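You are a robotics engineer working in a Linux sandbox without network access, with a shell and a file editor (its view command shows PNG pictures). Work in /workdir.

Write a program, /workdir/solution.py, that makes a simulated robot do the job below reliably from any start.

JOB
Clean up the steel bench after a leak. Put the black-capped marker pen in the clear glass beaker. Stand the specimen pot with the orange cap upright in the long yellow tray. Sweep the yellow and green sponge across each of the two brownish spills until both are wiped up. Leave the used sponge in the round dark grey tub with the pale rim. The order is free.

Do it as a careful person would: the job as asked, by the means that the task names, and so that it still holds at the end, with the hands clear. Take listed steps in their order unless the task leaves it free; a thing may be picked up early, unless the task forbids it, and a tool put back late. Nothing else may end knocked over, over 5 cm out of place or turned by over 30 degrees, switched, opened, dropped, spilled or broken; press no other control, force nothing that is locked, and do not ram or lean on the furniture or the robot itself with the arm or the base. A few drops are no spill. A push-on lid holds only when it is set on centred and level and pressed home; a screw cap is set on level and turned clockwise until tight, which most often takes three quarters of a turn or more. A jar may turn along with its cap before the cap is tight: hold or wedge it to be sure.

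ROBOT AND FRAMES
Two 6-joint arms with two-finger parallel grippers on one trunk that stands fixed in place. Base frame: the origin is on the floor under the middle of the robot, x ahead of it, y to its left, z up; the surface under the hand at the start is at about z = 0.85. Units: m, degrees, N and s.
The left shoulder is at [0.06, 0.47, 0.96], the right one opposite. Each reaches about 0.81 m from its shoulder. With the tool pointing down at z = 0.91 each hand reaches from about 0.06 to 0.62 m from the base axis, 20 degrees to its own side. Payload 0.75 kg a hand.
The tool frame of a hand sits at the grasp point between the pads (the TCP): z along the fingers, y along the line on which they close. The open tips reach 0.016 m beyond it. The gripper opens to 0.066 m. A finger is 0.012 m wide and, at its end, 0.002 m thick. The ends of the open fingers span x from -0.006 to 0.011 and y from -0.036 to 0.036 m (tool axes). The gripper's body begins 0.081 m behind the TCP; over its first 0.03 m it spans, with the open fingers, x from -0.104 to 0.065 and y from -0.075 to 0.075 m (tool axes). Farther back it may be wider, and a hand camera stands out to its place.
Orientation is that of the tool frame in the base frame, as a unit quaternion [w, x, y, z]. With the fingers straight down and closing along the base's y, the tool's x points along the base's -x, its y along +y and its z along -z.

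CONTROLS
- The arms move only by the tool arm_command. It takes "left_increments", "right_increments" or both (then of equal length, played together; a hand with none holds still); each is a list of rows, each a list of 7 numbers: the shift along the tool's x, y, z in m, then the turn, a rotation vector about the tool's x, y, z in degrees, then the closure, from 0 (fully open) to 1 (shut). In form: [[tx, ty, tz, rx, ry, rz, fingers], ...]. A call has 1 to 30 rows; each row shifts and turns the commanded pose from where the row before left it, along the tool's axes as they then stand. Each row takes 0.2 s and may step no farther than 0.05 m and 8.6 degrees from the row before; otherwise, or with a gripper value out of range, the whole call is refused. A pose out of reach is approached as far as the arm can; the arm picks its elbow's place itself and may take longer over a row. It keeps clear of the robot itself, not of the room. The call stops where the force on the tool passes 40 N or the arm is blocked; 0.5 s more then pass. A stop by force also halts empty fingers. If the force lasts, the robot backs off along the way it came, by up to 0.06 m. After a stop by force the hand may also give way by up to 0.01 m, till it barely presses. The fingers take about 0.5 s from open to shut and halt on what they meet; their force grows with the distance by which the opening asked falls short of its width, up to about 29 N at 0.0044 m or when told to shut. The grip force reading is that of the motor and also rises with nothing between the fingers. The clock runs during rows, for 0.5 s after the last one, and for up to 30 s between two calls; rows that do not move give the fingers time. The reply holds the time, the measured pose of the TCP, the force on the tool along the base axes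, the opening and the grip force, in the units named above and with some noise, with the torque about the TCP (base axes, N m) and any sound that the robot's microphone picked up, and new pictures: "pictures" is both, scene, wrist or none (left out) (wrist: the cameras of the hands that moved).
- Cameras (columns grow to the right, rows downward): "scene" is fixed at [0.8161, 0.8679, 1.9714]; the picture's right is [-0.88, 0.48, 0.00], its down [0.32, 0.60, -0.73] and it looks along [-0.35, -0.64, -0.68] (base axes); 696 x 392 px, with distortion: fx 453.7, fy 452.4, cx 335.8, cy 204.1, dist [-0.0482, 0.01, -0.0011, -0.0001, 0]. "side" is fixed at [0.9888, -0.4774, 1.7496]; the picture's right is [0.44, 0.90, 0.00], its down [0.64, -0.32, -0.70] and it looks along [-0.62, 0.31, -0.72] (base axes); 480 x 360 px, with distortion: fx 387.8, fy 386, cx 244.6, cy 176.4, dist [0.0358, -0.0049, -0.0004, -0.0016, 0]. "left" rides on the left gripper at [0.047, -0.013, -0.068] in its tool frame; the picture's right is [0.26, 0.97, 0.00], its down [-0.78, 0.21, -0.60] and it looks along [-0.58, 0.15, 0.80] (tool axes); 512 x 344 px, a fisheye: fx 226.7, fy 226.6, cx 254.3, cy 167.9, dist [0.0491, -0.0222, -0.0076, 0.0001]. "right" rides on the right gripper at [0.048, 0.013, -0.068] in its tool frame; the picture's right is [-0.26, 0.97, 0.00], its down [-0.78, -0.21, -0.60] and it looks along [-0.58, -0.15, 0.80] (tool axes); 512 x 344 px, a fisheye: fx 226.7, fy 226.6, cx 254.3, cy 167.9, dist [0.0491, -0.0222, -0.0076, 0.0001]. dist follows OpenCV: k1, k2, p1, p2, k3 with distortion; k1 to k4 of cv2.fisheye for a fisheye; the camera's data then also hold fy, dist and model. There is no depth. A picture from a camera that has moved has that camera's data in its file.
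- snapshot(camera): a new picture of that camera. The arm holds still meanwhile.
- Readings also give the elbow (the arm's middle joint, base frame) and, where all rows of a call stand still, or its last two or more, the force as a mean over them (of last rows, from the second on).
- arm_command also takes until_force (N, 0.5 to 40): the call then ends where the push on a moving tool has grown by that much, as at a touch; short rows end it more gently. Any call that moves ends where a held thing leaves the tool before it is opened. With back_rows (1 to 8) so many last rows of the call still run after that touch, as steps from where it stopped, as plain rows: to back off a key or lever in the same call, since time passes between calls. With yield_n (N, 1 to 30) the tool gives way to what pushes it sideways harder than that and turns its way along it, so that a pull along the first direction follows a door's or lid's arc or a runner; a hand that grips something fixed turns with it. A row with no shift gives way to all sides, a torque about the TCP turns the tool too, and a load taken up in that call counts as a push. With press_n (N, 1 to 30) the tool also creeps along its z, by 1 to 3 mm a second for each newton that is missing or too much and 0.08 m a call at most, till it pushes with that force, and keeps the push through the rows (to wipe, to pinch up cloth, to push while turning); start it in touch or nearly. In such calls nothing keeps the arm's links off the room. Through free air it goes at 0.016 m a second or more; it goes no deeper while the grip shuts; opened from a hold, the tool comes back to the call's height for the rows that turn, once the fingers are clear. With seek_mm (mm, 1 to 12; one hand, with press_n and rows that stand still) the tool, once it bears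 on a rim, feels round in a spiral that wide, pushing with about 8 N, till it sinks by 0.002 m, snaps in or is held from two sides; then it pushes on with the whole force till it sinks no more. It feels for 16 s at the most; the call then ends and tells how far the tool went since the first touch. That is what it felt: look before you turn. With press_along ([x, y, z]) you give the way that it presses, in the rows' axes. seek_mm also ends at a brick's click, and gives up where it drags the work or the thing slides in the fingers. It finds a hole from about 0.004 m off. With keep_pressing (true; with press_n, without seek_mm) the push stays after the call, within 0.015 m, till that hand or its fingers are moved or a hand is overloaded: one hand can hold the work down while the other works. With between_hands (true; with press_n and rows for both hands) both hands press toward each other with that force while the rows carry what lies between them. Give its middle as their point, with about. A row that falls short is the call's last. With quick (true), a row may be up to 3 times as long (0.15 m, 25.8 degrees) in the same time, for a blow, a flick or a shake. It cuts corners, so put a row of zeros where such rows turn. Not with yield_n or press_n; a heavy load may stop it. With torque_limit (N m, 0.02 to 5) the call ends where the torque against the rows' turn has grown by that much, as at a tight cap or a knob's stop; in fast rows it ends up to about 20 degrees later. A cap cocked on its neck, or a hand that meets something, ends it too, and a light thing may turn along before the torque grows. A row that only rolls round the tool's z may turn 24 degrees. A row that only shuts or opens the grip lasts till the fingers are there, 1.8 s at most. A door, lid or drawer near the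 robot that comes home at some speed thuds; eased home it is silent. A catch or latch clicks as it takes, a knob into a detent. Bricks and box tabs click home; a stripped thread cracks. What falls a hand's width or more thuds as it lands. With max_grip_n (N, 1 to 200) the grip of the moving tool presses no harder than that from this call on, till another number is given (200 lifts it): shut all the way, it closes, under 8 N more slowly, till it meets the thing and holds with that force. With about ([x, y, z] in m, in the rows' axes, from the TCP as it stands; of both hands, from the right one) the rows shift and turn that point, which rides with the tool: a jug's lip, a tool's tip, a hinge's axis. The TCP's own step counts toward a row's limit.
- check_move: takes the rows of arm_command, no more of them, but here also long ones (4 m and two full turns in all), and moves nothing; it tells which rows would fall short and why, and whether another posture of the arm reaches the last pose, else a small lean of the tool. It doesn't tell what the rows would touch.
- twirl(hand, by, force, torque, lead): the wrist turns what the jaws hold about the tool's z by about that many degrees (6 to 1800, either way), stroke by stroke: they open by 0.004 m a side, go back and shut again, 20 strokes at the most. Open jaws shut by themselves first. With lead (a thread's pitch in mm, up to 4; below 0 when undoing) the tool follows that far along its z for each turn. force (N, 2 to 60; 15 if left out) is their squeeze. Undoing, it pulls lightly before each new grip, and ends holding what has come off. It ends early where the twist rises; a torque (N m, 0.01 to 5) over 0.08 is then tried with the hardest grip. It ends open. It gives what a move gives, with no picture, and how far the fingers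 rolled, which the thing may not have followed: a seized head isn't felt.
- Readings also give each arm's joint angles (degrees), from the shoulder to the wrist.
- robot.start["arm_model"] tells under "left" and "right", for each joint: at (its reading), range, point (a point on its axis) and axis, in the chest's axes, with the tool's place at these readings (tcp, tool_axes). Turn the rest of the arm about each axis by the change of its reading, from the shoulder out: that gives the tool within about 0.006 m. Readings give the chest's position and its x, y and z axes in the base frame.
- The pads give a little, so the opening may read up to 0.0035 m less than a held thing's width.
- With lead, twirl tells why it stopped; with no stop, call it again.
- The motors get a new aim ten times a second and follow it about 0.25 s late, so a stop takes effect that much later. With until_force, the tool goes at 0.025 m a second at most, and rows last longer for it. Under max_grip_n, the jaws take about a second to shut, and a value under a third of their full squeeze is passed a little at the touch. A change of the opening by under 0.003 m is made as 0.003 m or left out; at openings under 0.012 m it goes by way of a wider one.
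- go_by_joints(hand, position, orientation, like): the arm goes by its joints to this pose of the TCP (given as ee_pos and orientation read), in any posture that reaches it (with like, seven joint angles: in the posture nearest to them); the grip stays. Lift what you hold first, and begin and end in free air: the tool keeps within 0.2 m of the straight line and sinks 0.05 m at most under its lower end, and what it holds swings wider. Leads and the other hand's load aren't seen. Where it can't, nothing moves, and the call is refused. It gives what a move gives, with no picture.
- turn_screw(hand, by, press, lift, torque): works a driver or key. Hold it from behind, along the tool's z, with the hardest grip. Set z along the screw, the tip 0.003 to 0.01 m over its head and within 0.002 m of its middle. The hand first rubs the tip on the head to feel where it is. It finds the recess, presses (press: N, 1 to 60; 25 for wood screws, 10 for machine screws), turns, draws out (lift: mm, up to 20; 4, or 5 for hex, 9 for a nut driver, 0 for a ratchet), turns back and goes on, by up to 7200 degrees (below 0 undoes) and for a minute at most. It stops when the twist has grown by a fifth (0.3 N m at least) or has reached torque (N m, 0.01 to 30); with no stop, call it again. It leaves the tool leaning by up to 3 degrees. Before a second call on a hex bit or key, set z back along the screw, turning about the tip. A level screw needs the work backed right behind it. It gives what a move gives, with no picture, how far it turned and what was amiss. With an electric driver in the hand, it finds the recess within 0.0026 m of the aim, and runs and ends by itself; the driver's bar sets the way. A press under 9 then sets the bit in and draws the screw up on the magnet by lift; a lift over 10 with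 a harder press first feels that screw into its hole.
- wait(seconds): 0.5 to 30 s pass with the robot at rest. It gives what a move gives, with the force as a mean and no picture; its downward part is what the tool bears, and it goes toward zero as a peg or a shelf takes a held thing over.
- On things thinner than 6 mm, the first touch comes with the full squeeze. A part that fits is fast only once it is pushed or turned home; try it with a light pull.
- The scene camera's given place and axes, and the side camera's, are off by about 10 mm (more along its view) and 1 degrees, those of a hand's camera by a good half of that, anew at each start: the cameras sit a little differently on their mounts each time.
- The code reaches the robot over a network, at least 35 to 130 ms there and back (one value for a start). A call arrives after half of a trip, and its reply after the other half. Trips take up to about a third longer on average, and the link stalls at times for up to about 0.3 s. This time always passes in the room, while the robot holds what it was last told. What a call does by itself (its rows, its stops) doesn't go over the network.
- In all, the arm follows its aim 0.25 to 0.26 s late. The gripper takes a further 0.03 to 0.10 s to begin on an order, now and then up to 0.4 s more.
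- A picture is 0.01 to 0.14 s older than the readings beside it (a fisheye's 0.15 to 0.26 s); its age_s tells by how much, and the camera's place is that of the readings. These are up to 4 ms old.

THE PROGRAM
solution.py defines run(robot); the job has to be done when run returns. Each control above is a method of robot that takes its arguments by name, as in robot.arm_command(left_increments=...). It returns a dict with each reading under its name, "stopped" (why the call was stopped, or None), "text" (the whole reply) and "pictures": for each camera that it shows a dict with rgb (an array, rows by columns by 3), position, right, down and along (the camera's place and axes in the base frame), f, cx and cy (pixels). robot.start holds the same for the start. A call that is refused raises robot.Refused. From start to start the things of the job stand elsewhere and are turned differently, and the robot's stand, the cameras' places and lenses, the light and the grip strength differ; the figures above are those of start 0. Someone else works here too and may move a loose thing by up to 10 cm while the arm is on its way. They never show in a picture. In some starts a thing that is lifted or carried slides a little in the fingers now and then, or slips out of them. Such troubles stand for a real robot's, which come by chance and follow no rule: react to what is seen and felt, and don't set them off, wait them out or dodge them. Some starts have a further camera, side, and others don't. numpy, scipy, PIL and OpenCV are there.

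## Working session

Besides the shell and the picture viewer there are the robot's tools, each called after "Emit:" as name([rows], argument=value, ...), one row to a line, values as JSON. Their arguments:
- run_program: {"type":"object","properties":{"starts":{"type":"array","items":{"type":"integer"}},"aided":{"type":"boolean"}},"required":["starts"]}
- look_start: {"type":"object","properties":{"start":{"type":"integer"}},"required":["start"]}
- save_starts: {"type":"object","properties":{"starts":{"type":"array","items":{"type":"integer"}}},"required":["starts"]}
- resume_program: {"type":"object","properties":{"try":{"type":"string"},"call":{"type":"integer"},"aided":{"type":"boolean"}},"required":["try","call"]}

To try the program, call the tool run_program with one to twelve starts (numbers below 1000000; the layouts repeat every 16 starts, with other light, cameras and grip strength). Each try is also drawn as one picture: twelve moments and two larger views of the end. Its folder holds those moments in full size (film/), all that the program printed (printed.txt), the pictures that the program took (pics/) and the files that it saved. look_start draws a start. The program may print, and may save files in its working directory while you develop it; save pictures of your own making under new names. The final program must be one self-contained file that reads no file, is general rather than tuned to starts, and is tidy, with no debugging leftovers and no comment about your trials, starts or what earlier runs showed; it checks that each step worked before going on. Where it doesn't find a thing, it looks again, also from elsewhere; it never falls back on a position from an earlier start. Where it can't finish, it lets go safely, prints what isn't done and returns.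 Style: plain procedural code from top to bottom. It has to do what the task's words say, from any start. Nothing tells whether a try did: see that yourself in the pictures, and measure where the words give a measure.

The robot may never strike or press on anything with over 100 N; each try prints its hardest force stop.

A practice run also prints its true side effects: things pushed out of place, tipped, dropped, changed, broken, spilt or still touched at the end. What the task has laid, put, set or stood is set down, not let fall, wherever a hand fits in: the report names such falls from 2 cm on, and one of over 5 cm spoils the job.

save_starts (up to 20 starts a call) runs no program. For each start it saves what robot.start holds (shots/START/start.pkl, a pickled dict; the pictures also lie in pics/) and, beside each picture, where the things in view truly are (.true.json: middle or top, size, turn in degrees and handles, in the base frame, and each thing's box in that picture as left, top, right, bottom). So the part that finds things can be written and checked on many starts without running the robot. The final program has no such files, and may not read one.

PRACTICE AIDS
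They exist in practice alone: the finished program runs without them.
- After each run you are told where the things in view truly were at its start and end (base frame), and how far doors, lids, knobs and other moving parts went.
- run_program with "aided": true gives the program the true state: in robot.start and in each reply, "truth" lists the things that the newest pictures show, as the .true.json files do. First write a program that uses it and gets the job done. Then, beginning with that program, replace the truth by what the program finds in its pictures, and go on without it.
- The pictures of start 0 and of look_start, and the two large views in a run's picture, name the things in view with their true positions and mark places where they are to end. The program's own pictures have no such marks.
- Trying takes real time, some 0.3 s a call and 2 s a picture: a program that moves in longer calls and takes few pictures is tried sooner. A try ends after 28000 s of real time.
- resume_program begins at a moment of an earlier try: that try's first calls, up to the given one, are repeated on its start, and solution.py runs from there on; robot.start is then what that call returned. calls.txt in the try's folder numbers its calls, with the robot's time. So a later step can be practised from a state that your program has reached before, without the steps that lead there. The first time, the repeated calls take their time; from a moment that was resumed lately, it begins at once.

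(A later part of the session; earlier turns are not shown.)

```bash
cd /workdir && cat src/50_camera.py src/60_find.py
```

```text
# ---------------------------------------------------------------- cameras

def unit(v):
    return v / np.linalg.norm(v, axis=-1, keepdims=True)


def project(pic, points):
    c = (points - pic['at']) @ pic['axes']
    off = np.hypot(c[..., 0], c[..., 1]) + 1e-9
    radius = np.interp(np.arctan2(off, c[..., 2]), pic['angles'], pic['radii'], right=9.0)
    return c[..., :2] * (radius / off)[..., None] * pic['focal'] + pic['middle']


def sample(image, pixels, outside=0):
    pixels = pixels.astype(np.float32)
    return cv2.remap(image, pixels[..., 0], pixels[..., 1], cv2.INTER_LINEAR, borderValue=outside)


def silhouette(points, eye):
    """The corners of a convex body's outline, in order, as seen from the eye."""
    d = unit(points - eye)
    z = unit(d.mean(0))
    x = unit(np.cross(z, [0.31, 0.83, 0.46]))
    flat = np.column_stack([d @ x, d @ np.cross(z, x)]) / np.maximum(d @ z, 0.02)[:, None]
    return points[cv2.convexHull(flat.astype(np.float32), returnPoints=False).ravel()]


def meet(body, eye, rays):
    """Which of the rays from the eye meet a convex body."""
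    corners = silhouette(body, eye) - eye
    return (rays @ np.cross(corners, np.roll(corners, -1, 0)).astype(np.float32).T > 0).all(-1)


def covered(pic, points, margin=2):
    """The pixels that a convex body covers."""
    inside = meet((points - pic['at']) @ pic['axes'], np.zeros(3), pic['rays'])
    return cv2.dilate(np.uint8(inside), np.ones((2 * margin + 1,) * 2, np.uint8)) > 0


def read_picture(raw):
    """A camera's geometry, with its picture white-balanced."""
    u, _, v = np.linalg.svd(np.column_stack([raw['right'], raw['down'], raw['along']]))
    k = raw.get('dist', np.zeros(5))
    fisheye = raw.get('model') == 'fisheye'
    angles = np.linspace(0, 1.3 if fisheye else 1.05, 500)
    t = angles if fisheye else np.tan(angles)
    radii = t * np.polyval([k[3], k[2], k[1], k[0], 1] if fisheye else [k[4], k[1], k[0], 1], t * t)
    focal, middle = np.array([raw['f'], raw.get('fy', raw['f'])]), np.array([raw['cx'], raw['cy']])
    rgb = np.asarray(raw['rgb'], np.float32)
    flat = (np.stack(np.meshgrid(np.arange(rgb.shape[1]), np.arange(rgb.shape[0])), -1) - middle) / focal
    off = np.linalg.norm(flat, axis=-1) + 1e-9
    angle = np.interp(off, radii, angles)
    rays = np.dstack([flat * (np.sin(angle) / off)[..., None], np.cos(angle)]).astype(np.float32)
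    high, low = rgb.max(-1), rgb.min(-1)
    grey = (high > 90) & (high < 240) & (low > 0.8 * high)
    if grey.sum() > 500:
        cast = np.median(rgb[grey] / rgb[grey].mean(-1, keepdims=True), 0)
        rgb = np.minimum(rgb / cast, 255 / cast.max())
    return {'at': np.array(raw['position'], float), 'axes': u @ v, 'angles': angles, 'radii': radii, 'focal': focal,
            'middle': middle, 'rays': rays, 'rgb': cv2.GaussianBlur(rgb, (0, 0), 0.7),
            'hidden': (off > 1.11) & fisheye, 'hand': None}


def foam_mask(pic, expected):
    """A squeezed sponge has no fixed shape: its pixels are the patch of its colours that fills most of its place."""
    foam = cv2.morphologyEx(np.uint8(colour_score(pic, 'foam') > 0.55), cv2.MORPH_CLOSE, np.ones((13, 13), np.uint8))
    labels = cv2.connectedComponents(foam)[1]
    counts = np.bincount(labels[expected], minlength=2)[1:]
    if counts.max() < 0.2 * expected.sum():
        return expected
    mask = np.zeros(labels.shape, np.uint8)
    cv2.fillConvexPoly(mask, cv2.convexHull(cv2.findNonZero(np.uint8(labels == counts.argmax() + 1))), 1)
    return cv2.dilate(mask, np.ones((11, 11), np.uint8)) > 0


def attach_to_hand(pic, hand):
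    """Correct a hand camera's place by its measured mount, and mask the fingers and what they hold."""
    place, axes = tcp(hand)
    shift, twist = rig[hand]['mount']
    pic.update(hand=hand, at=pic['at'] + axes @ shift, axes=axes @ twist @ axes.T @ pic['axes'])
    for side in (-1, 1):
        points = place + finger_points(opening(hand), side) @ axes.T
        pic['hidden'] = pic['hidden'] | covered(pic, points[:12]) | covered(pic, points[8:], 4)
    pic['fingers'] = pic['hidden']
    held = rig[hand]['held']
    if held:
        load = covered(pic, place + load_points(held) @ axes.T, 3)
        pic['hidden'] = pic['hidden'] | (foam_mask(pic, load) if held['name'] == 'sponge' else load)
    rig[hand]['view'] = dict(pic, at=(pic['at'] - place) @ axes, axes=axes.T @ pic['axes'])
    return pic


def share_in_view(hand, pose, points):
    """The share of the points that the hand's camera would see from a pose, past its fingers and its load."""
    view = rig[hand]['view']
    return (sample(np.float32(view['hidden']), project(view, (points - pose[0]) @ pose[1])[None], 1) == 0).mean()


def snapshot(camera):
    rig['reply'] = rig['robot'].wait(seconds=0.5)
    return read_picture(rig['robot'].snapshot(camera=camera)['pictures'][camera])


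def look(camera):
    pic = snapshot(camera)
    return attach_to_hand(pic, camera) if camera in HANDS else pic


# ---------------------------------------------------------------- fitting outlines

def outline_of(body, beside=None):
    """A function that gives points and tangents along a convex body's outline from an eye, where no other overlaps."""
    def outline(eye):
        corners = silhouette(body, eye)
        sides = np.roll(corners, -1, 0) - corners
        rays = unit(corners - eye)
        ends = np.r_[0, np.cumsum(np.linalg.norm(np.roll(rays, -1, 0) - rays, axis=1) + 1e-9)]
        at = np.interp((np.arange(80) + 0.5) / 80 * ends[-1], ends, np.arange(len(ends)))
        i = at.astype(int)
        points = corners[i] + (at - i)[:, None] * sides[i]
        bare = slice(None) if beside is None else ~meet(beside, eye, points - eye)
        return points[bare], unit(sides[i])[bare]
    return outline


def fit_outline(pic, score, outline, centre, axes, spread, reaches=(12, 7, 4, 2), contrast=0.25, line=False):
    """Move a body until its outline lies where the score drops (or, with line, peaks).

    The spread tells how far it is expected to shift (m) and to turn (degrees) about each base axis. Returns its
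    pose, the share of the outline that is in view, and the share of that which the picture bears out.
    """
    hidden = pic['hidden'].astype(np.float32)
    spread = np.r_[spread[:3], np.radians(spread[3:])]
    change = np.zeros(6)

    def placed(x, points):
        return centre + x[:3] + points @ (Rotation.from_rotvec(x[3:]).as_matrix() @ axes).T

    for span in reaches:
        now = Rotation.from_rotvec(change[3:]).as_matrix() @ axes
        points, tangents = outline((pic['at'] - centre - change[:3]) @ now)
        pixels = project(pic, placed(change, points))
        ahead = project(pic, placed(change, points + 1e-4 * tangents)) - pixels
        normals = unit(ahead[:, ::-1] * [1, -1] + 1e-12)
        steps = np.arange(-span - 2, span + 2.1, 0.5)
        track = pixels[:, None] + steps[:, None] * normals[:, None]
        profile, blocked = sample(score, track), sample(hidden, track, 1) > 0
        if line:
            edge = profile[:, 4:-4]
        else:
            edge = (profile[:, :-8] + profile[:, 2:-6] - profile[:, 6:-2] - profile[:, 8:]) / 2
        blocked = blocked[:, :-8] | blocked[:, 4:-4] | blocked[:, 8:]
        edge = np.where(blocked, 0, edge)
        best = (edge * (1 - 0.3 * (steps[4:-4] / span) ** 2)).argmax(1)
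        in_view = ~blocked[:, 2 * span]
        found = edge[np.arange(len(best)), best] > contrast
        if not line:
            colours = sample(pic['rgb'], track)
            slope = np.linalg.norm(colours[:, 2:-6] - colours[:, 6:-2], axis=-1)
            best = (slope * (np.abs(np.arange(slope.shape[1]) - best[:, None]) <= 2)).argmax(1)
        edges = pixels + steps[4:-4][best, None] * normals
        if found.sum() < 6:
            return {'centre': centre, 'axes': axes, 'in_view': in_view.mean(), 'support': 0.0}

        def misses(x):
            return ((project(pic, placed(x, points)) - edges) * normals).sum(1)

        def residuals(x):
            miss = misses(x)[found]
            soft = max(0.7, span / 3)
            return np.r_[np.sign(miss) * np.sqrt(np.log1p((miss / soft) ** 2)), x / spread]

        change = least_squares(residuals, change, x_scale=spread, method='lm', max_nfev=70).x
    good = found & in_view & (np.abs(misses(change)) < 1.5)
    return {'centre': centre + change[:3], 'axes': Rotation.from_rotvec(change[3:]).as_matrix() @ axes,
            'in_view': in_view.mean(), 'support': good.sum() / max(in_view.sum(), 1)}


def fingertip_outline(width):
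    """Points and tangents along the edges by which the hand's camera sees the two fingertips."""
    points, tangents = [], []
    for side in (-1, 1):
        corners = np.array([[0.0145, 0.0181, -0.0218], [0.0065, 0.003, TIP], [0.0065, 0.001, TIP],
                            [-0.0033, 0.001, TIP], [-0.0269, 0.0072, -0.0518]]) + [0.001, width / 2, 0]
        corners[:, 1] *= side
        for i, first, last, count in ((0, 0.0, 0.93, 16), (2, 0.15, 0.85, 8), (3, 0.05, 1.0, 20)):
            edge = corners[i + 1] - corners[i]
            points += [corners[i] + t * edge for t in np.linspace(first, last, count)]
            tangents += [unit(-side * edge)] * count
    return np.array(points), np.array(tangents)


def measure_mount(hand, pics):
    """Find from the open fingers how the hand's camera really sits. The last picture is of the present pose."""
    place, axes = tcp(hand)
    pic = dict(pics[-1], at=(pics[-1]['at'] - place) @ axes, axes=axes.T @ pics[-1]['axes'])
    brightest = np.max([p['rgb'].max(-1) for p in pics], 0)
    dark = np.clip((140 - brightest) / 60, 0, 1)
    points, tangents = fingertip_outline(opening(hand))
    fits = [fit_outline(pic, dark, lambda eye: (points - pic['at'], tangents), pic['at'] + [dx, 0, dz], np.eye(3),
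                        [0.01, 0.01, 0.015, 0.5, 0.5, 0.5], (30, 20, 12, 6, 3, 2))
            for dx in (-0.005, 0.005) for dz in (-0.008, 0.008)]
    fit = max(fits, key=lambda f: f['support'])
    if fit['support'] > 0.6:
        rig[hand]['mount'] = (pic['at'] - fit['centre']) @ fit['axes'], fit['axes'].T
    return fit['support']
# ---------------------------------------------------------------- finding the things

def ring(radius, zs=(0.0,), count=40):
    a = np.linspace(0, 2 * np.pi, count, endpoint=False)
    return np.vstack([np.column_stack([radius * np.cos(a), radius * np.sin(a), np.full(count, z)]) for z in zs])


def rounded_box(length, width, zs, radius):
    corners = grid([radius - length / 2, length / 2 - radius], [radius - width / 2, width / 2 - radius], [0.0])
    return np.vstack([ring(radius, zs, 16) + corner for corner in corners])


def rod(radius, xs):
    return ring(radius, xs, 20)[:, [2, 0, 1]]


# The forms in which the things can rest on the bench, and the height of each one's origin. Its x is along its length.
HEIGHT = {'sponge': 0.882, 'sponge on edge': 0.915, 'pot': 0.9145, 'lying pot': 0.871, 'pen': 0.859, 'beaker': 0.945,
          'tray': 0.886, 'tub': 0.99, 'rack': 0.9}
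SPONGE_PAD = rounded_box(0.095, 0.065, (-0.007, 0.0), 0.007)
SPONGE = rounded_box(0.095, 0.065, (-0.032, 0.0), 0.007)
SPONGE_ON_EDGE = rounded_box(0.095, 0.032, (-0.065, 0.0), 0.004)
POT_CAP = ring(0.021, (-0.0065, 0.0065))
LYING_CAP, LYING_BODY = rod(0.021, (-0.0065, 0.0065)), rod(0.0195, (0.0065, 0.0645))
BEAKER_RIM = ring(0.0345)
TRAY = grid(np.linspace(-0.117, 0.117, 9), [-0.0275, 0.0275], [-0.036, 0.0])
TUB_MOUTH = ring(0.076)
RIMS = {'tray': TRAY[TRAY[:, 2] == 0], 'beaker': BEAKER_RIM, 'tub': TUB_MOUTH}
RACK = grid([-0.074, 0.074], [-0.037, 0.037], [-0.05, 0.0])


def ramp(value, low, high):
    return np.clip((value - low) / (high - low), 0, 1)


def colour_score(pic, colour):
    """From 0 to 1: how much each pixel looks like this colour."""
    if colour not in pic:
        hue, saturation, value = cv2.split(cv2.cvtColor(pic['rgb'], cv2.COLOR_RGB2HSV))
        red, green, blue = cv2.split(pic['rgb'])
        if colour == 'green':
            score = ramp(np.minimum(green - red, 1.5 * (green - blue)) / (green + 20), 0.04, 0.26)
        elif colour == 'orange':
            yellowest = 27 + 10 * ramp(value / value.max(), 0.8, 0.92)     # strong light turns the cap yellowish
            score = ramp(saturation, 0.12, 0.48) * ramp(hue, 0, 7) * ramp(hue - yellowest, 7, 0) * ramp(value, 70, 130)
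            bleached = ramp(np.abs(saturation - 0.35), 0.25, 0.1) * ramp(np.abs(hue - 40), 17, 12)
            score = np.maximum(score, bleached * ramp(value / value.max(), 0.95, 0.98))
        elif colour == 'yellow':
            score = ramp(saturation, 0.25, 0.7) * ramp(np.abs(hue - 46), 18, 11) * ramp(value, 25, 50)
        elif colour == 'foam':
            score = np.maximum(colour_score(pic, 'green'), ramp(saturation, 0.2, 0.5) * ramp(np.abs(hue - 55), 17, 12))
        elif colour == 'blue':
            score = ramp(saturation, 0.25, 0.6) * ramp(np.abs(hue - 217), 20, 12)
        elif colour == 'tan':
            score = ramp(saturation, 0.06, 0.3) * ramp(np.abs(hue - 36), 32, 22) * ramp(value, 80, 120)
        elif colour == 'vivid':
            score = colour_score(pic, 'orange') * ramp(saturation, 0.15, 0.7) * ramp(value, 110, 190)
            score = np.maximum(score, ramp(saturation, 0.55, 0.7) * ramp(hue, 20, 17) * ramp(value, 70, 100))
        elif colour == 'reddish':
            score = ramp(colour_score(pic, 'vivid'), 0.3, 0.5) * ramp(hue, 27, 24)
        elif colour == 'dark':
            score = np.log(150 / (value + 15))
        else:
            around = cv2.morphologyEx(value, cv2.MORPH_CLOSE, np.ones((9, 9), np.uint8))
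            score = ramp(1 - value / (around + 5), 0.04, 0.4) * ramp(value, 20, 50)
        pic[colour] = score.astype(np.float32)
    return pic[colour]


CELL = 0.002
MAP_XY = np.stack(np.meshgrid(np.arange(0.1, 0.8, CELL), np.arange(-0.85, 0.85, CELL)), -1)
OFFSETS = CELL * np.stack(np.meshgrid(np.arange(-24, 25), np.arange(-24, 25)), -1)


def top_view(pic, score, height):
    """The score laid onto the level plane at this height, and where that plane is in view."""
    pixels = project(pic, np.dstack([MAP_XY, np.full(MAP_XY.shape[:2], height)]))
    steep = pic['at'][2] - height > 0.3 * np.linalg.norm(MAP_XY - pic['at'][:2], axis=-1)
    in_view = steep & (sample(pic['hidden'].astype(np.float32), pixels, 1) == 0)
    return sample(score, pixels) * in_view, in_view


def in_work_area(points):
    """Within the arms' reach, and in front of the row of equipment in which the tube rack stands."""
    back = world['rack']['centre'][0] - 0.02 if 'rack' in world else 0.74
    nearest = np.min([np.linalg.norm(points[..., :2] - SHOULDER[h][:2], axis=-1) for h in HANDS], 0)
    return (points[..., 0] < back) & (nearest < 0.78)


def patches(mask, smallest, largest):
    """Connected patches of a top view with an area (m2) in this range: their points, middle and long direction."""
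    count, labels, stats, _ = cv2.connectedComponentsWithStats(mask.astype(np.uint8))
    found = []
    for i in sorted(range(1, count), key=lambda i: -stats[i, 4]):
        if smallest < stats[i, 4] * CELL ** 2 < largest:
            points = MAP_XY[labels == i]
            middle, size, angle = cv2.minAreaRect(points.astype(np.float32))
            found.append({'points': points, 'middle': np.array(middle), 'yaw': angle + 90 * (size[1] > size[0])})
    return found[:8]


def peaks(match, count):
    """The cells of a top view's highest peaks within the work area."""
    match, found = match * in_work_area(MAP_XY), []
    while len(found) < count and match.max() > 0.02:
        found.append(np.unravel_index(match.argmax(), match.shape))
        match[np.linalg.norm(MAP_XY - MAP_XY[found[-1]], axis=-1) < 0.025] = 0
    return found


def mean_over(view, window):
    """A top view averaged over a window, which is given on OFFSETS."""
    return cv2.filter2D(view, -1, np.float32(window) / window.sum())


def mean_over_ring(view, inner, outer):
    radius = np.linalg.norm(OFFSETS, axis=-1)
    return mean_over(view, (radius >= inner) & (radius < outer))


def fit_resting(pic, form, score, outline, middle, yaw, **options):
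    """Fit a thing that rests on the bench. Height and tilt give a little, since the camera's pose is not exact."""
    centre = np.array([middle[0], middle[1], HEIGHT[form]])
    give = 0.004 + 0.03 * np.linalg.norm((centre - pic['at'])[:2]) if pic['hand'] else 0.002
    tilt = 1.5 if pic['hand'] else 0.3
    fit = fit_outline(pic, score, outline, centre, turn(2, yaw), [0.04, 0.04, give, tilt, tilt, 25], **options)
    fit.update(form=form, yaw=bearing(fit['axes'][:, 0]))
    if abs(fit['centre'][2] - centre[2]) > 0.016 + 3 * give or fit['axes'][2, 2] < np.cos(np.radians(11)):
        fit['support'] = 0.0
    return fit


def mean_inside(pic, image, fit, points):
    """Mean of an image over points of a fitted thing, as far as they are in view."""
    pixels = project(pic, fit['centre'] + points @ fit['axes'].T)[None]
    in_view = sample(pic['hidden'].astype(np.float32), pixels, 1) == 0
    return sample(image, pixels)[in_view].mean() if in_view.any() else np.nan


def last_place(name):
    return [(world[name]['centre'], world[name]['yaw'])] if name in world else []


def fits_nearby(pic, name, fits, fit_at):
    """Close up, a thing may show too far from its last place for one fit. If none is good, begin others round it."""
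    if any(f['support'] > 0.7 and f['in_view'] > 0.25 for f in fits):
        return []
    shifts = np.vstack([ring(0.013, count=6), ring(0.026, count=12)])
    tried = [fit_at(centre + shift, yaw) for centre, yaw in last_place(name) if doubt(pic, centre) < 0.035
             for shift in shifts]
    return [f for f in tried if f and f['support'] > 0.8]


def coloured_candidates(pic, name, form, colour, body, areas, fill=0.5):
    """Fits of a one-coloured body, begun at each patch of its colour and at the place where it last was."""
    score = colour_score(pic, colour)
    view = top_view(pic, score, HEIGHT[form] + body[:, 2].mean())[0]
    mask = cv2.morphologyEx(np.uint8(view > 0.55), cv2.MORPH_CLOSE, np.ones((3, 3), np.uint8))
    seeds = [(p['middle'], p['yaw']) for p in patches(mask, *areas)] + last_place(name)
    if form == 'pot':
        discs = mean_over_ring(view, 0, 0.019) - 0.7 * mean_over_ring(view, 0.027, 0.035)
        seeds += [(MAP_XY[cell], 0) for cell in peaks(discs, 3)]
    spans = (25, 14, 8, 4, 2) if pic['hand'] else (6, 4, 2)
    fits = [fit_resting(pic, form, score, outline_of(body), middle, yaw, reaches=spans) for middle, yaw in seeds]
    inner = body.mean(0) + 0.6 * (body - body.mean(0))
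    return [f for f in fits if not mean_inside(pic, score, f, inner) < fill]


def lying_pot_candidates(pic):
    """A fallen pot shows as an orange band with its brown body beside it."""
    vivid, cap = colour_score(pic, 'vivid'), cv2.dilate(colour_score(pic, 'reddish'), np.ones((3, 3), np.uint8))
    brown = np.float32(ramp(pic['rgb'][..., 2], 105, 70)) * (1 - colour_score(pic, 'yellow')) * (1 - vivid)
    band, neck = rod(0.02, [0.0])[1:10], grid([0.014, 0.02], [-0.006, 0.0, 0.006], [0.017])
    body = grid([0.02, 0.035, 0.055], [-0.012, 0.0, 0.012], [0.01])
    seeds = last_place('pot')
    for cell in peaks(mean_over_ring(top_view(pic, cap, HEIGHT['lying pot'] + 0.01)[0], 0, 0.018), 2):
        middle = np.r_[MAP_XY[cell], HEIGHT['lying pot']]
        shares = [mean_inside(pic, brown, {'centre': middle, 'axes': turn(2, yaw)}, body) for yaw in range(0, 360, 20)]
        seeds += [(middle, yaw) for yaw in 20 * np.argsort(-np.nan_to_num(shares))[:6]]
    outline, spans = outline_of(LYING_CAP, LYING_BODY), (16, 10, 6, 3, 2) if pic['hand'] else (5, 3, 2)
    fits = [fit_resting(pic, 'lying pot', vivid, outline, *seed, reaches=spans, contrast=0.2) for seed in seeds]
    return [f for f in fits if mean_inside(pic, cap, f, band) > 0.3 and mean_inside(pic, brown, f, body) > 0.12
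            and not mean_inside(pic, vivid, f, neck) > 0.6]


def pot_candidates(pic):
    """The pot is known by its orange cap. If it has been handled and then missed, it may have fallen over."""
    fits = coloured_candidates(pic, 'pot', 'pot', 'orange', POT_CAP, (0.0006, 0.006))
    if 'pot' in rig['handled'] and world.get('pot', {}).get('form') != 'pot':
        fits += lying_pot_candidates(pic)
    return fits


def sponge_candidates(pic):
    """The sponge is known by its green pad, or by its whole outline where the pad isn't on top."""
    fits = coloured_candidates(pic, 'sponge', 'sponge', 'green', SPONGE_PAD, (0.0015, 0.012), 0.3)
    if not any(f['support'] > 0.8 and f['in_view'] > 0.5 for f in fits):
        for form, body in (('sponge', SPONGE), ('sponge on edge', SPONGE_ON_EDGE)):
            fits += coloured_candidates(pic, 'sponge', form, 'foam', body, (0.002, 0.016))
    return fits


def pen_outline(eye, barrel=False):
    """Points and tangents round the pen's black plug, and round its black cap or else along its white barrel."""
    facing = unit(eye * [0, 1, 1])
    length, side = np.array([1.0, 0, 0]), np.cross([1.0, 0, 0], facing)
    flanks = [(-0.0605, 0.02, 0.008, 12, -1) if barrel else (0.02, 0.0675, 0.009, 14, 1),
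              (-0.0605, -0.0675, 0.008, 2, 1)]
    rings = [(0.02, 0.009, 1, 1), (-0.0605, 0.009, 1, -1), (-0.0675, 0.008, -1 if eye[0] < -0.0675 else 1, 1),
             (0.0675, 0.008, -1 if eye[0] > 0.0675 else 1, -1)]
    points, tangents = [], []
    for (start, end, radius, count, sense), s in product(flanks, (-1, 1)):
        points += [x * length + s * radius * side for x in np.linspace(start, end, count + 2)[1:-1]]
        tangents += [sense * s * length] * count
    for (x, radius, flip, sense), a in product(rings[:3] if barrel else rings, np.linspace(-1.1, 1.1, 7)):
        points.append(x * length + radius * (flip * np.cos(a) * facing + np.sin(a) * side))
        tangents.append(sense * (np.cos(a) * side - flip * np.sin(a) * facing))
    return np.array(points), -np.array(tangents)


def looks_like_pen(pic, fit):
    """The barrel is light, and the cap is dark or, where that is out of view, the plug."""
    light = pic['rgb'].min(-1)
    cap, barrel, plug = (mean_inside(pic, light, fit, grid(np.linspace(a, b, 8), [-0.005, 0.0, 0.005], [0.004]))
                         for a, b in ((0.03, 0.06), (-0.05, 0.005), (-0.067, -0.063)))
    return barrel > 110 and (plug if np.isnan(cap) else cap) < 0.65 * barrel


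def pen_match(view, yaw):
    """At each place: how far a bar is darker than both its flanks and than a light bar in line with it."""
    bar = mean_over(view, (np.abs(OFFSETS @ turn(2, yaw)[:2, :2]) < [0.017, 0.006]).all(-1))

    def at(x, y):
        return np.roll(bar, tuple(np.int32(np.round(turn(2, yaw)[:2, :2] @ [-x, -y] / CELL))), (1, 0))

    cap, barrel = at(0.042, 0), np.maximum(at(-0.003, 0), at(-0.04, 0))
    match = np.minimum(cap - np.maximum(at(0.042, -0.02), at(0.042, 0.02)), 0.5 * (cap - barrel))
    return match + np.minimum(np.minimum(at(-0.02, -0.02), at(-0.02, 0.02)) - barrel, 0.4)


def pen_candidates(pic):
    """The pen is a black cap in line with a white barrel. Where it lay before, barrel and plug will do."""
    dark, spans = colour_score(pic, 'dark'), (14, 9, 6, 3, 2) if pic['hand'] else (4, 3, 2)

    def fit_at(middle, yaw, barrel=False):
        fit = fit_resting(pic, 'pen', dark, lambda eye: pen_outline(eye, barrel), middle, yaw,
                          reaches=spans, contrast=0.18)
        return fit if looks_like_pen(pic, fit) else None

    view = top_view(pic, dark, HEIGHT['pen'])[0]
    match = np.array([pen_match(view, yaw) for yaw in range(0, 360, 10)])
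    seeds = [(MAP_XY[cell], 10 * match[:, cell[0], cell[1]].argmax()) for cell in peaks(match.max(0), 20)]
    seeds = [(middle, yaw) for middle, yaw in seeds
             if looks_like_pen(pic, {'centre': np.r_[middle, HEIGHT['pen']], 'axes': turn(2, yaw)})]
    fits = [f for f in (fit_at(*seed) for seed in seeds[:4] + last_place('pen')) if f]
    if not any(f['support'] > 0.7 and f['in_view'] > 0.35 for f in fits):
        fits += [f for f in (fit_at(*seed, barrel=True) for seed in last_place('pen')) if f]
    return fits + fits_nearby(pic, 'pen', fits, fit_at)


def beaker_candidates(pic):
    """Of the glass only the rim shows well: a thin dark ring with the plain bench behind it."""
    line = colour_score(pic, 'line')

    def fit_at(middle, yaw):
        fit = fit_resting(pic, 'beaker', line, outline_of(BEAKER_RIM), middle, yaw, reaches=(7, 4, 2), line=True)
        beside = mean_inside(pic, line, fit, np.vstack([ring(0.028), ring(0.041)]))
        return fit if beside < 0.35 * mean_inside(pic, line, fit, BEAKER_RIM) else None

    view = top_view(pic, line, HEIGHT['beaker'])[0]
    inner, rim, outer = (mean_over_ring(view, *radii) for radii in ((0.023, 0.029), (0.0325, 0.0365), (0.04, 0.046)))
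    seeds = [(MAP_XY[cell], 0) for cell in peaks(2 * rim - inner - outer, 4)] + last_place('beaker')
    fits = [f for f in (fit_at(*seed) for seed in seeds) if f]
    return fits + fits_nearby(pic, 'beaker', fits, fit_at)


def tub_candidates(pic):
    """The tub is a wide dark mouth inside a pale ring."""
    dark = np.float32(ramp(pic['rgb'].max(-1), 150, 70))
    view = top_view(pic, dark, HEIGHT['tub'])[0]
    mask = cv2.morphologyEx(np.uint8(view > 0.5), cv2.MORPH_OPEN, np.ones((7, 7), np.uint8))
    seeds = [(p['middle'], 0) for p in patches(mask, 0.005, 0.025)] + last_place('tub')
    fits = [fit_resting(pic, 'tub', dark, outline_of(TUB_MOUTH), middle, 0, reaches=spans) for middle, _ in seeds
            for spans in ([(40, 20, 10, 5, 3), (20, 10, 5, 3)] if pic['hand'] else [(8, 4, 2)])]
    return [f for f in fits
            if mean_inside(pic, dark, f, ring(0.092)) < 0.3 and mean_inside(pic, dark, f, ring(0.069)) > 0.7]


def tray_candidates(pic):
    return coloured_candidates(pic, 'tray', 'tray', 'yellow', TRAY, (0.006, 0.05), 0.2)


def rack_candidates(pic):
    return coloured_candidates(pic, 'rack', 'rack', 'blue', RACK, (0.005, 0.035))


def candidates(pic, name):
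    return {'pot': pot_candidates, 'sponge': sponge_candidates, 'pen': pen_candidates, 'beaker': beaker_candidates,
            'tub': tub_candidates, 'tray': tray_candidates, 'rack': rack_candidates}[name](pic)
```

```bash
cd /workdir && cat src/70_track.py src/75_spill.py src/90_job.py
```

```text
# ---------------------------------------------------------------- keeping track of the things

THINGS = ('rack', 'tub', 'tray', 'beaker', 'pot', 'sponge', 'pen')
SURE = {'rack': 0.6, 'tub': 0.7, 'tray': 0.7, 'beaker': 0.78, 'pot': 0.9, 'lying pot': 0.78, 'sponge': 0.85,
        'sponge on edge': 0.85, 'pen': 0.8}
SYMMETRY = {'rack': 180, 'tray': 180, 'sponge': 180, 'sponge on edge': 180, 'pen': 360, 'lying pot': 360}


def apart(a, b):
    return np.linalg.norm((a['centre'] - b['centre'])[:2])


def turned(a, b):
    """Degrees by which a thing is turned from one sighting to another."""
    return wrap(b['yaw'] - a['yaw'], SYMMETRY[b['form']]) if b['form'] in SYMMETRY else 0.0


def alike(a, b):
    return a['form'] == b['form'] and apart(a, b) < 0.042 and abs(turned(a, b)) < 20


def resting(form, place, yaw, doubt=0.01):
    return {'form': form, 'centre': np.r_[place[:2], HEIGHT[form]], 'yaw': yaw * (form in SYMMETRY), 'doubt': doubt}


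def doubt(pic, point):
    """About how far off a picture places this point."""
    return 0.003 + (0.06 * np.sum((point - pic['at']) ** 2) / (pic['at'][2] - BENCH) if pic['hand'] else 0.022)


def sighting(pic, name):
    """The best fit that convinces on its own, or a fair one that lies where the thing was. Else None."""
    old, good = world.get(name), []
    for fit in candidates(pic, name):
        if name == 'tray' and old and fit['in_view'] < 0.6:     # with its ends hidden it can't be placed lengthways
            fit['centre'] = fit['centre'] - along(fit['yaw']) * ((fit['centre'] - old['centre']) @ along(fit['yaw']))
        fit['expected'] = old is not None and alike(old, fit)
        margin = fit['support'] - SURE[fit['form']]
        if fit['expected']:
            enough = {'tray': 0.18, 'tub': 0.12, 'beaker': 0.25, 'pen': 0.25}.get(name, 0.3)
            convincing = margin > -0.2 * min(2 * fit['in_view'], 1) and fit['in_view'] > enough
        else:
            convincing = margin > 0 and fit['in_view'] > 0.8 and not (old and apart(old, fit) > 0.14)
        if convincing and (name == 'rack' or in_work_area(fit['centre'])):
            good.append(fit)
    if not good:
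        return None
    fit = max(good, key=lambda f: f['support'] * np.sqrt(f['in_view']))
    fit['yaw'] = old['yaw'] + turned(old, fit) if fit['expected'] else fit['yaw'] * (fit['form'] in SYMMETRY)
    fit['doubt'] = doubt(pic, fit['centre']) / fit['in_view']
    return fit


def agree(name, pics):
    """Place a thing where most of the pictures put it."""
    world.pop(name, None)
    fits = [fit for fit in (sighting(pic, name) for pic in pics) if fit]
    groups = [[g for g in fits if alike(f, g)] for f in fits]
    if groups:
        group = max(groups, key=lambda group: sum(f['support'] ** 4 / f['doubt'] for f in group))
        weights = [f['doubt'] ** -2 for f in group]
        centre = np.average([f['centre'] for f in group], 0, weights)
        yaw = group[0]['yaw'] + np.average([turned(group[0], f) for f in group], 0, weights)
        world[name] = resting(group[0]['form'], centre, yaw, sum(weights) ** -0.5)


def refresh(pic, name):
    """Take a thing to be where this picture shows it. Returns the sighting."""
    fit = sighting(pic, name)
    if fit:
        world[name] = dict(world[name], lost=False, **fit)
    return fit


def update(pic, target):
    """Refresh the target, and any other thing that the picture shows better than before or in a new place."""
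    for name in [n for n in THINGS if n != target and n in world and not world[n].get('away')]:
        old = world[name]
        old['doubt'] *= 1.1
        fit = sighting(pic, name) if np.linalg.norm(old['centre'] - pic['at']) < 0.42 else None
        if not fit or (name == 'rack' and not (fit['expected'] and fit['support'] > 0.75 and fit['doubt'] < 0.03)):
            continue     # the rack stays put, so only a good view from close by can place it better
        if fit['doubt'] < old['doubt'] if fit['expected'] else apart(fit, old) > 2.5 * fit['doubt']:
            world[name] = dict(old, **resting(fit['form'], fit['centre'], fit['yaw'], fit['doubt']))
    return refresh(pic, target)


def obstacles(ignore=()):
    """What stands on the bench, as blocks."""
    sizes = {'tub': (0.99, 0.108, (0, 0)), 'tray': (0.892, 0, (0.122, 0.028)), 'beaker': (0.945, 0.038, (0, 0)),
             'pot': (0.925, 0.021, (0, 0)), 'lying pot': (0.892, 0.021, (0.05, 0)), 'pen': (0.868, 0.009, (0.06, 0)),
             'sponge': (0.882, 0, (0.048, 0.033)), 'sponge on edge': (0.915, 0, (0.048, 0.016))}
    if 'pen' not in world or world['pen'].get('lost'):     # then it may be sticking out of the beaker
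        sizes['beaker'] = (0.985, 0.065, (0, 0))
    things = [world[name] for name in sizes if name in world and name not in ignore]
    blocks = [block(thing['centre'], *sizes[thing['form']], thing['yaw']) for thing in things if not thing.get('away')]
    if 'rack' in world:
        x, y = world['rack']['centre'][:2]
        blocks += [block([x, y], 0.957, 0, (0.028, 0.065)),                  # its tubes
                   block([x + 0.46, y + 0.42], 0.9, 0, (0.5, 0.5)),          # the rack and what stands to its left
                   block([x, y - 0.4], 0.868, 0.047, (0, 0.195)),            # dishes
                   block([x + 0.44, y - 0.48], 0.885, 0, (0.5, 0.09)),       # turntable
                   block([x + 0.56, y], 1.0, 0, (0.5, 1.5)),                 # instruments behind
                   block([x + 0.48, y - 1.08], 1.2, 0, (0.5, 0.5))]          # wire loops and incubator
    return blocks
# ---------------------------------------------------------------- finding the spills

def stains(pic, level, smallest):
    """Brownish patches on the bare bench."""
    score = colour_score(pic, 'tan').copy()
    for name, radius, top in (('pot', 0.035, 0.925), ('sponge', 0.068, 0.915), ('tub', 0.12, 0.995)):
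        if name in world and not world[name].get('away'):
            score[covered(pic, np.r_[world[name]['centre'][:2], 0] + ring(radius, (BENCH - 0.02, top), 12))] = 0
    view, in_view = top_view(pic, score, BENCH)
    mask = (view > level) & in_work_area(MAP_XY + [0.04, 0])
    if 'tray' in world:
        mask &= footprint_gap(MAP_XY, block(world['tray']['centre'], 0, 0, (0.122, 0.028), world['tray']['yaw'])) > 0.05
    found = patches(cv2.morphologyEx(np.uint8(mask), cv2.MORPH_CLOSE, np.ones((5, 5), np.uint8)), smallest, 0.01)
    unseen = MAP_XY[cv2.morphologyEx(np.uint8(in_view), cv2.MORPH_GRADIENT, np.ones((3, 3), np.uint8)) > 0]
    for patch in found:
        patch['whole'] = np.linalg.norm(unseen[:, None] - patch['points'][::7], axis=-1).min(initial=1) > 0.006
        patch['doubt'] = doubt(pic, np.r_[patch['middle'], BENCH])
    return found


def find_spills(pics):
    """The two brownish patches on which the pictures agree best: the points of each, and those left to wipe."""
    found = [patch for pic in pics for patch in stains(pic, 0.45, 0.0008)]
    spills = []
    while found and len(spills) < 2:
        groups = [[q for q in found if np.linalg.norm(q['middle'] - p['middle']) < 0.05] for p in found]
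        group = max(groups, key=lambda group: sum(len(p['points']) for p in group))
        weights = [(len(p['points']) / p['doubt']) ** 2 * (1 if p['whole'] else 0.1) for p in group]
        middle = np.average([p['middle'] for p in group], 0, weights)
        best = group[np.argmax(weights)]
        points = best['points'] + middle - best['middle']
        spills.append({'points': points, 'left': points, 'passes': 0})
        found = [p for p in found if np.linalg.norm(p['middle'] - middle) > 0.07]
    return spills
# ---------------------------------------------------------------- the pot into the tray

def tray_path(held, tray, option):
    """Two poses to look from, and the pose at which the pot stands in the tray."""
    centre = tray['centre'] + option['shift'] * along(tray['yaw']) + (HEIGHT['pot'] + 0.004 - HEIGHT['tray']) * UP
    rest = pose_with(held, centre, tray['yaw'] + option['turn'], lean_for(held['axes'][:, 2]))
    return [shifted(rest, up=0.04, back=0.06), shifted(rest, up=0.044), rest]


def tray_options(hand, held):
    """The hand stands a little askew to the tray, so that its camera sees both long edges past the pot."""
    blocks, options = obstacles(['pot', 'tray']), []
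    if not -8 < lean_for(held['axes'][:, 2]) < 52:
        return [(np.inf, None, None)]
    for shift in (-0.06, -0.03, 0.0, 0.03, 0.06):
        for t in range(0, 360, 20):
            option = {'shift': shift, 'turn': t}
            path = tray_path(held, world['tray'], option)
            cost = strain(hand, path, blocks, OPEN, load_points(held))
            options.append((cost + 20 * abs(shift) + abs(abs(wrap(t, 180)) - 40) / 20, path[0], option))
    return options


def stand_pot_in_tray():
    hand = nearest_hand(locate('tray')['centre'])
    held = take(hand, 'pot', lambda h, held: min(option[0] for option in tray_options(h, held)))
    option = go_to_best(hand, tray_options(hand, held))
    path = home_in(hand, 'tray', lambda tray: tray_path(held, tray, option))
    if lower(hand, shifted(path[2], up=0.022)):
        raise Trouble('the pot met the rim of the tray')
    set_down(hand, path[2])
    let_go(hand)
    move_through(hand, [shifted(tcp(hand), back=0.09)])


def within_tray(pot):
    inside = block(world['tray']['centre'], 0, 0, (0.117, 0.0275), world['tray']['yaw'])
    return pot['form'] == 'pot' and footprint_gap(pot['centre'], inside) < -0.005


def pot_is_in_tray():
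    if holder('pot') or 'tray' not in world or apart(locate('pot'), world['tray']) > 0.17:
        return False
    if confirmed('tray', lambda pic: refresh(pic, 'pot') and within_tray(world['pot'])):
        return True
    world['pot']['lost'] = True
    return False


# ---------------------------------------------------------------- the pen into the beaker

def beaker_path(held, beaker, option):
    """Two poses to look from, then the pen's low end just inside the beaker, then on its floor."""
    down = held['axes'][:, 0] * np.sign(held['axes'][:, 0] @ (held['centre'] - [0, 0, 0.01]))
    end = dict(held, centre=held['centre'] + 0.0675 * down)
    lean = lean_for(-down) + option['tilt']
    foot = 0.044 * np.tan(np.radians(option['tilt'])) * along(option['heading']) - 0.087 * UP
    return [pose_with(end, beaker['centre'] + offset, option['heading'], lean)
            for offset in (0.045 * UP, 0.018 * UP, -0.012 * UP, foot)]


def beaker_options(hand, held):
    blocks, options = obstacles(['pen', 'beaker']), []
    if np.linalg.norm(held['centre']) < 0.035:
        return [(np.inf, None, None)]
    for heading in range(0, 360, 15):
        for tilt in (0, 8, 16):
            option = {'heading': heading, 'tilt': tilt}
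            path = beaker_path(held, world['beaker'], option)
            cost = strain(hand, path + [shifted(path[-1], back=0.07)], blocks) + abs(tilt - 8) / 8
            options.append((cost, path[0], option))
    return options


def put_pen_in_beaker():
    hand = nearest_hand(locate('beaker')['centre'])
    held = take(hand, 'pen', lambda h, held: min(option[0] for option in beaker_options(h, held)))
    option = go_to_best(hand, beaker_options(hand, held))
    path = home_in(hand, 'beaker', lambda beaker: beaker_path(held, beaker, option))
    if lower(hand, path[2]):
        raise Trouble('the pen met the rim of the beaker')
    set_down(hand, path[3])
    let_go(hand)
    world['pen']['lost'] = True
    move_through(hand, [shifted(tcp(hand), back=0.07), shifted(tcp(hand), back=0.07, up=0.07)])


def pen_shows_in_beaker(pic):
    """The pen leans on the rim or stands on its end, either way up."""
    for tilt, yaw in product((-62, 118, -88, 92), range(0, 360, 45)):
        centre = world['beaker']['centre'] + 0.011 * along(yaw) - 0.025 * UP
        fit = fit_outline(pic, colour_score(pic, 'dark'), pen_outline, centre, turn(2, yaw) @ turn(1, tilt),
                          [0.008, 0.008, 0.004, 8, 8, 8], (16, 9, 6, 3, 2), 0.18)
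        if fit['support'] > 0.7 and fit['in_view'] > 0.5 and looks_like_pen(pic, fit):
            return True
    return False


def pen_is_in_beaker():
    return is_inside('pen', 'beaker', pen_shows_in_beaker)


# ---------------------------------------------------------------- wiping

def clear_arc(hand, held, radius, bearings, twist):
    """The longest run of poses that carries the sponge round the shoulder over these bearings, clear of the things."""
    lean, blocks, load = lean_for(held['axes'][:, 2]), obstacles(['sponge']), load_points(held)
    runs = [[]]
    for angle in np.arange(bearings.min() - 1.5 / radius, bearings.max() + 2 / radius, 0.5 / radius):
        centre = np.r_[(SHOULDER[hand] + radius * along(angle))[:2], HEIGHT[held['form']]]
        pose = pose_with(held, centre, angle + twist, lean)
        if clearance(hand, [pose, shifted(pose, up=0.035)], blocks, GRIP[held['form']]['shut'], load) > 0.012:
            runs[-1].append(pose)
        else:
            runs.append([])
    return max(runs, key=len)


def swept(held, arc, points):
    """Which of the points the middle part of the sponge passes over."""
    under = [(points - (place + axes @ held['centre'])[:2]) @ (axes @ held['axes'])[:2, :2] for place, axes in arc]
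    return (np.abs(under) < [0.036, 0.015]).all(-1).any(0)


def strokes(hand, held, points):
    """Arcs side by side that cover the points, and their cost. The hand turns for what it can't get at otherwise."""
    arcs, total, count = [], 0.0, len(points)
    for twist in (0, -40, 40, -80, 80):
        offsets = points - SHOULDER[hand][:2]
        radii, wiped = np.linalg.norm(offsets, axis=1), np.zeros(len(points), bool)
        width = 0.035 - 0.02 * abs(twist) / 80
        half = max(np.ptp(radii) / 2 - 0.6 * width, 0.008)
        for radius in (radii.min() + radii.max()) / 2 + np.linspace(-half, half, 2 + int(half / width)):
            arc = clear_arc(hand, held, radius, bearing(offsets.T), twist)
            if len(arc) > 2 and swept(held, arc, points).any():
                arcs.append(arc)
                total += min(strain(hand, arc[:1], []), 8) + abs(twist) / 40
                wiped |= swept(held, arc, points)
        points = points[~wiped]
        if not len(points):
            break
    return arcs, total + 40 * len(points) / count


def wipe(hand, points):
    """Press the sponge lightly on the bench and sweep it to and fro along each arc."""
    for arc in strokes(hand, rig[hand]['held'], points)[0]:
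        above = shifted(arc[0], up=0.03)
        if way_to(hand, above)[1] < 0.003:
            continue
        go(hand, above)
        set_down(hand, arc[0])
        depth = tcp(hand)[0][2] - arc[0][0][2] - 0.004
        poses = [shifted(pose, up=depth) for pose in arc[:-1:2] + arc[-1:]]
        for stroke in (poses, poses[-2::-1], poses[1:], poses[-2::-1]):
            move(hand, stroke, pressing=True)
        move_through(hand, [shifted(poses[0], up=0.035)])


def remains(hand, spill):
    """The points at which pictures from different sides still show something of a spill."""
    points = np.column_stack([spill, np.full(len(spill), BENCH)])[::5]
    unseen, left, pics = np.ones(len(points), bool), [spill[:0]], []
    for count in range(5):
        pic = look_at(hand, points if count < 2 else points[unseen], 0.15, pics)
        pics.append(pic)
        left += [patch['points'] for patch in stains(pic, 0.3, 0.00002)
                 if np.linalg.norm(spill - patch['middle'], axis=1).min() < 0.03]
        glare = pic['rgb'].min(-1) > max(0.97 * pic['rgb'].max(), 200)
        unseen &= sample(np.float32(pic['hidden'] | glare), project(pic, points)[None], 1)[0] > 0
        if count and unseen.mean() < 0.03:
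            break
    return np.vstack(left)


def wiping_hand(spill):
    """The arm nearer to the spill; after two passes, the arm nearer to what is left of it."""
    return nearest_hand(spill['points' if spill['passes'] < 2 else 'left'].mean(0))


def wipe_spills():
    """One pass over what is left of each spill, the left one first."""
    spills = sorted([spill for spill in world['spills'] if len(spill['left'])], key=lambda spill: -spill['left'][0, 1])
    shares = {hand: [spill for spill in spills if wiping_hand(spill) == hand] for hand in HANDS}
    for hand, mine in shares.items():
        if mine:
            take(hand, 'sponge', lambda h, held: sum(strokes(h, held, spill['left'][::3])[1] for spill in mine))
        for spill in mine:
            spill['passes'] += 1
            wipe(hand, spill['left'])
            spill['left'] = remains(hand, spill['points'])


def spills_are_wiped():
    return len(world['spills']) == 2 and not any(len(spill['left']) for spill in world['spills'])


# ---------------------------------------------------------------- the sponge into the tub

def tub_path(tub, heading):
    """Two poses to look from, then the lowest pose in the tub's mouth at which the hand still clears its rim."""
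    return [(tub['centre'] + 0.008 * along(heading) + up * UP, tool_axes(heading, 0)) for up in (0.09, 0.06, -0.07)]


def tub_options(hand):
    blocks, options = obstacles(['sponge', 'tub']), []
    for heading in range(0, 360, 15):
        path = tub_path(world['tub'], heading)
        cost = strain(hand, path, blocks) + abs(wrap(heading - bearing(path[0][0] - SHOULDER[hand]))) / 90
        options.append((cost, path[0], heading))
    return options


def leave_sponge_in_tub():
    hand = nearest_hand(locate('tub')['centre'])
    take(hand, 'sponge', lambda h, held: 0.0)
    heading = go_to_best(hand, tub_options(hand))
    path = home_in(hand, 'tub', lambda tub: tub_path(tub, heading))
    move_through(hand, [shifted(path[2], up=0.02)])
    lower(hand, path[2])
    shed_sponge(hand)
    world['sponge']['lost'] = True
    move_through(hand, [path[0]])


def sponge_lies_in_tub(pic):
    """Green or yellow shows on the tub's floor, and not between the fingers."""
    score = np.maximum(colour_score(pic, 'green'), colour_score(pic, 'yellow')) > 0.5
    mouth = covered(pic, world['tub']['centre'] + TUB_MOUTH, 0)
    return (score & mouth).sum() > 0.03 * mouth.sum() and score.mean() < 0.12


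def sponge_is_in_tub():
    return is_inside('sponge', 'tub', sponge_lies_in_tub)


# ---------------------------------------------------------------- the job

def look_round():
    pics = survey(THINGS)
    world['spills'] = find_spills(pics)
    world['front'] = min([world[name]['centre'][0] for name in THINGS if name in world], default=0.3) + 0.02


def all_is_seen():
    return all(name in world for name in THINGS) and len(world['spills']) == 2


def back_off():
    """After trouble: open a hand that has lost its load, and lift both hands clear."""
    for hand in HANDS:
        if rig[hand]['held'] and not grips(hand):
            name = rig[hand]['held']['name']
            let_go(hand)
            world[name]['lost'] = True
        place, axes = tcp(hand)
        if place[2] < 1.05:
            polar = to_polar(hand, (place, axes))
            low = within_reach(hand, polar + [0, 0, 0.05, 0, 0])
            high = within_reach(hand, polar + [0, 0, max(0.1, 1.03 - place[2]), 0, 0])
            follow(hand, swing(hand, [polar, low, high]))


def attempt(is_done, step, tries=6):
    """Repeat a step until its check holds. After trouble, or a picture that can't be fitted, back off first."""
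    for count in range(tries + 1):
        try:
            if is_done():
                return True
            if count < tries:
                step()
        except (Trouble, ValueError, cv2.error) as trouble:
            print('Trouble:', trouble)
            rig['shunned'].append(rig['chosen'])
            back_off()
    return False


def hands_are_empty():
    return not any(rig[hand]['held'] for hand in HANDS)


def empty_hands():
    for hand in HANDS:
        if rig[hand]['held']:
            spots = free_spots(rig[hand]['held']['name'], hand)
            put_on_bench(hand, [(0.1 * rank, spot) for rank, spot in enumerate(spots)])


def hands_are_parked():
    return all(np.linalg.norm(tcp(hand)[0] - PARK[hand][0]) < 0.03 for hand in HANDS)


def park_hands():
    for hand in HANDS:
        go(hand, PARK[hand])


def run(robot):
    rig.update(robot=robot, reply=robot.start, shunned=[], handled=set(), chosen=PARK['left'], surveys=0)
    for hand in HANDS:
        rig[hand] = {'lag': np.array([0, -0.3, -0.2, 0, -0.4, 0]), 'closure': 0.0, 'held': None,
                     'mount': (np.zeros(3), np.eye(3)), 'measured': False}
    world.clear()
    world['spills'] = []
    attempt(all_is_seen, look_round, 3)

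    steps = [('standing the pot in the tray', pot_is_in_tray, stand_pot_in_tray),
             ('putting the pen in the beaker', pen_is_in_beaker, put_pen_in_beaker),
             ('wiping up the spills', spills_are_wiped, wipe_spills),
             ('leaving the sponge in the tub', sponge_is_in_tub, leave_sponge_in_tub)]
    if 'sponge' in world and 'beaker' in world and apart(world['sponge'], world['beaker']) < 0.18:
        steps.append(steps.pop(1))     # sticking out of the beaker, the pen would bar the way to the sponge
    done = {words: False for words, _, _ in steps}

    # The second round checks everything once more and redoes what is amiss. Until then the sponge waits for the wiping.
    for last_round in (False, True) if 'rack' in world else ():
        for words, is_done, step in steps:
            if last_round or step is not leave_sponge_in_tub or spills_are_wiped():
                done[words] = attempt(is_done, step)
            if not done[words]:
                attempt(hands_are_empty, empty_hands, 3)
    done['putting down what the hands hold'] = attempt(hands_are_empty, empty_hands, 3)
    done['drawing the hands clear'] = attempt(hands_are_parked, park_hands, 3)
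    for words in done:
        if not done[words]:
            print('Not done:', words)
```

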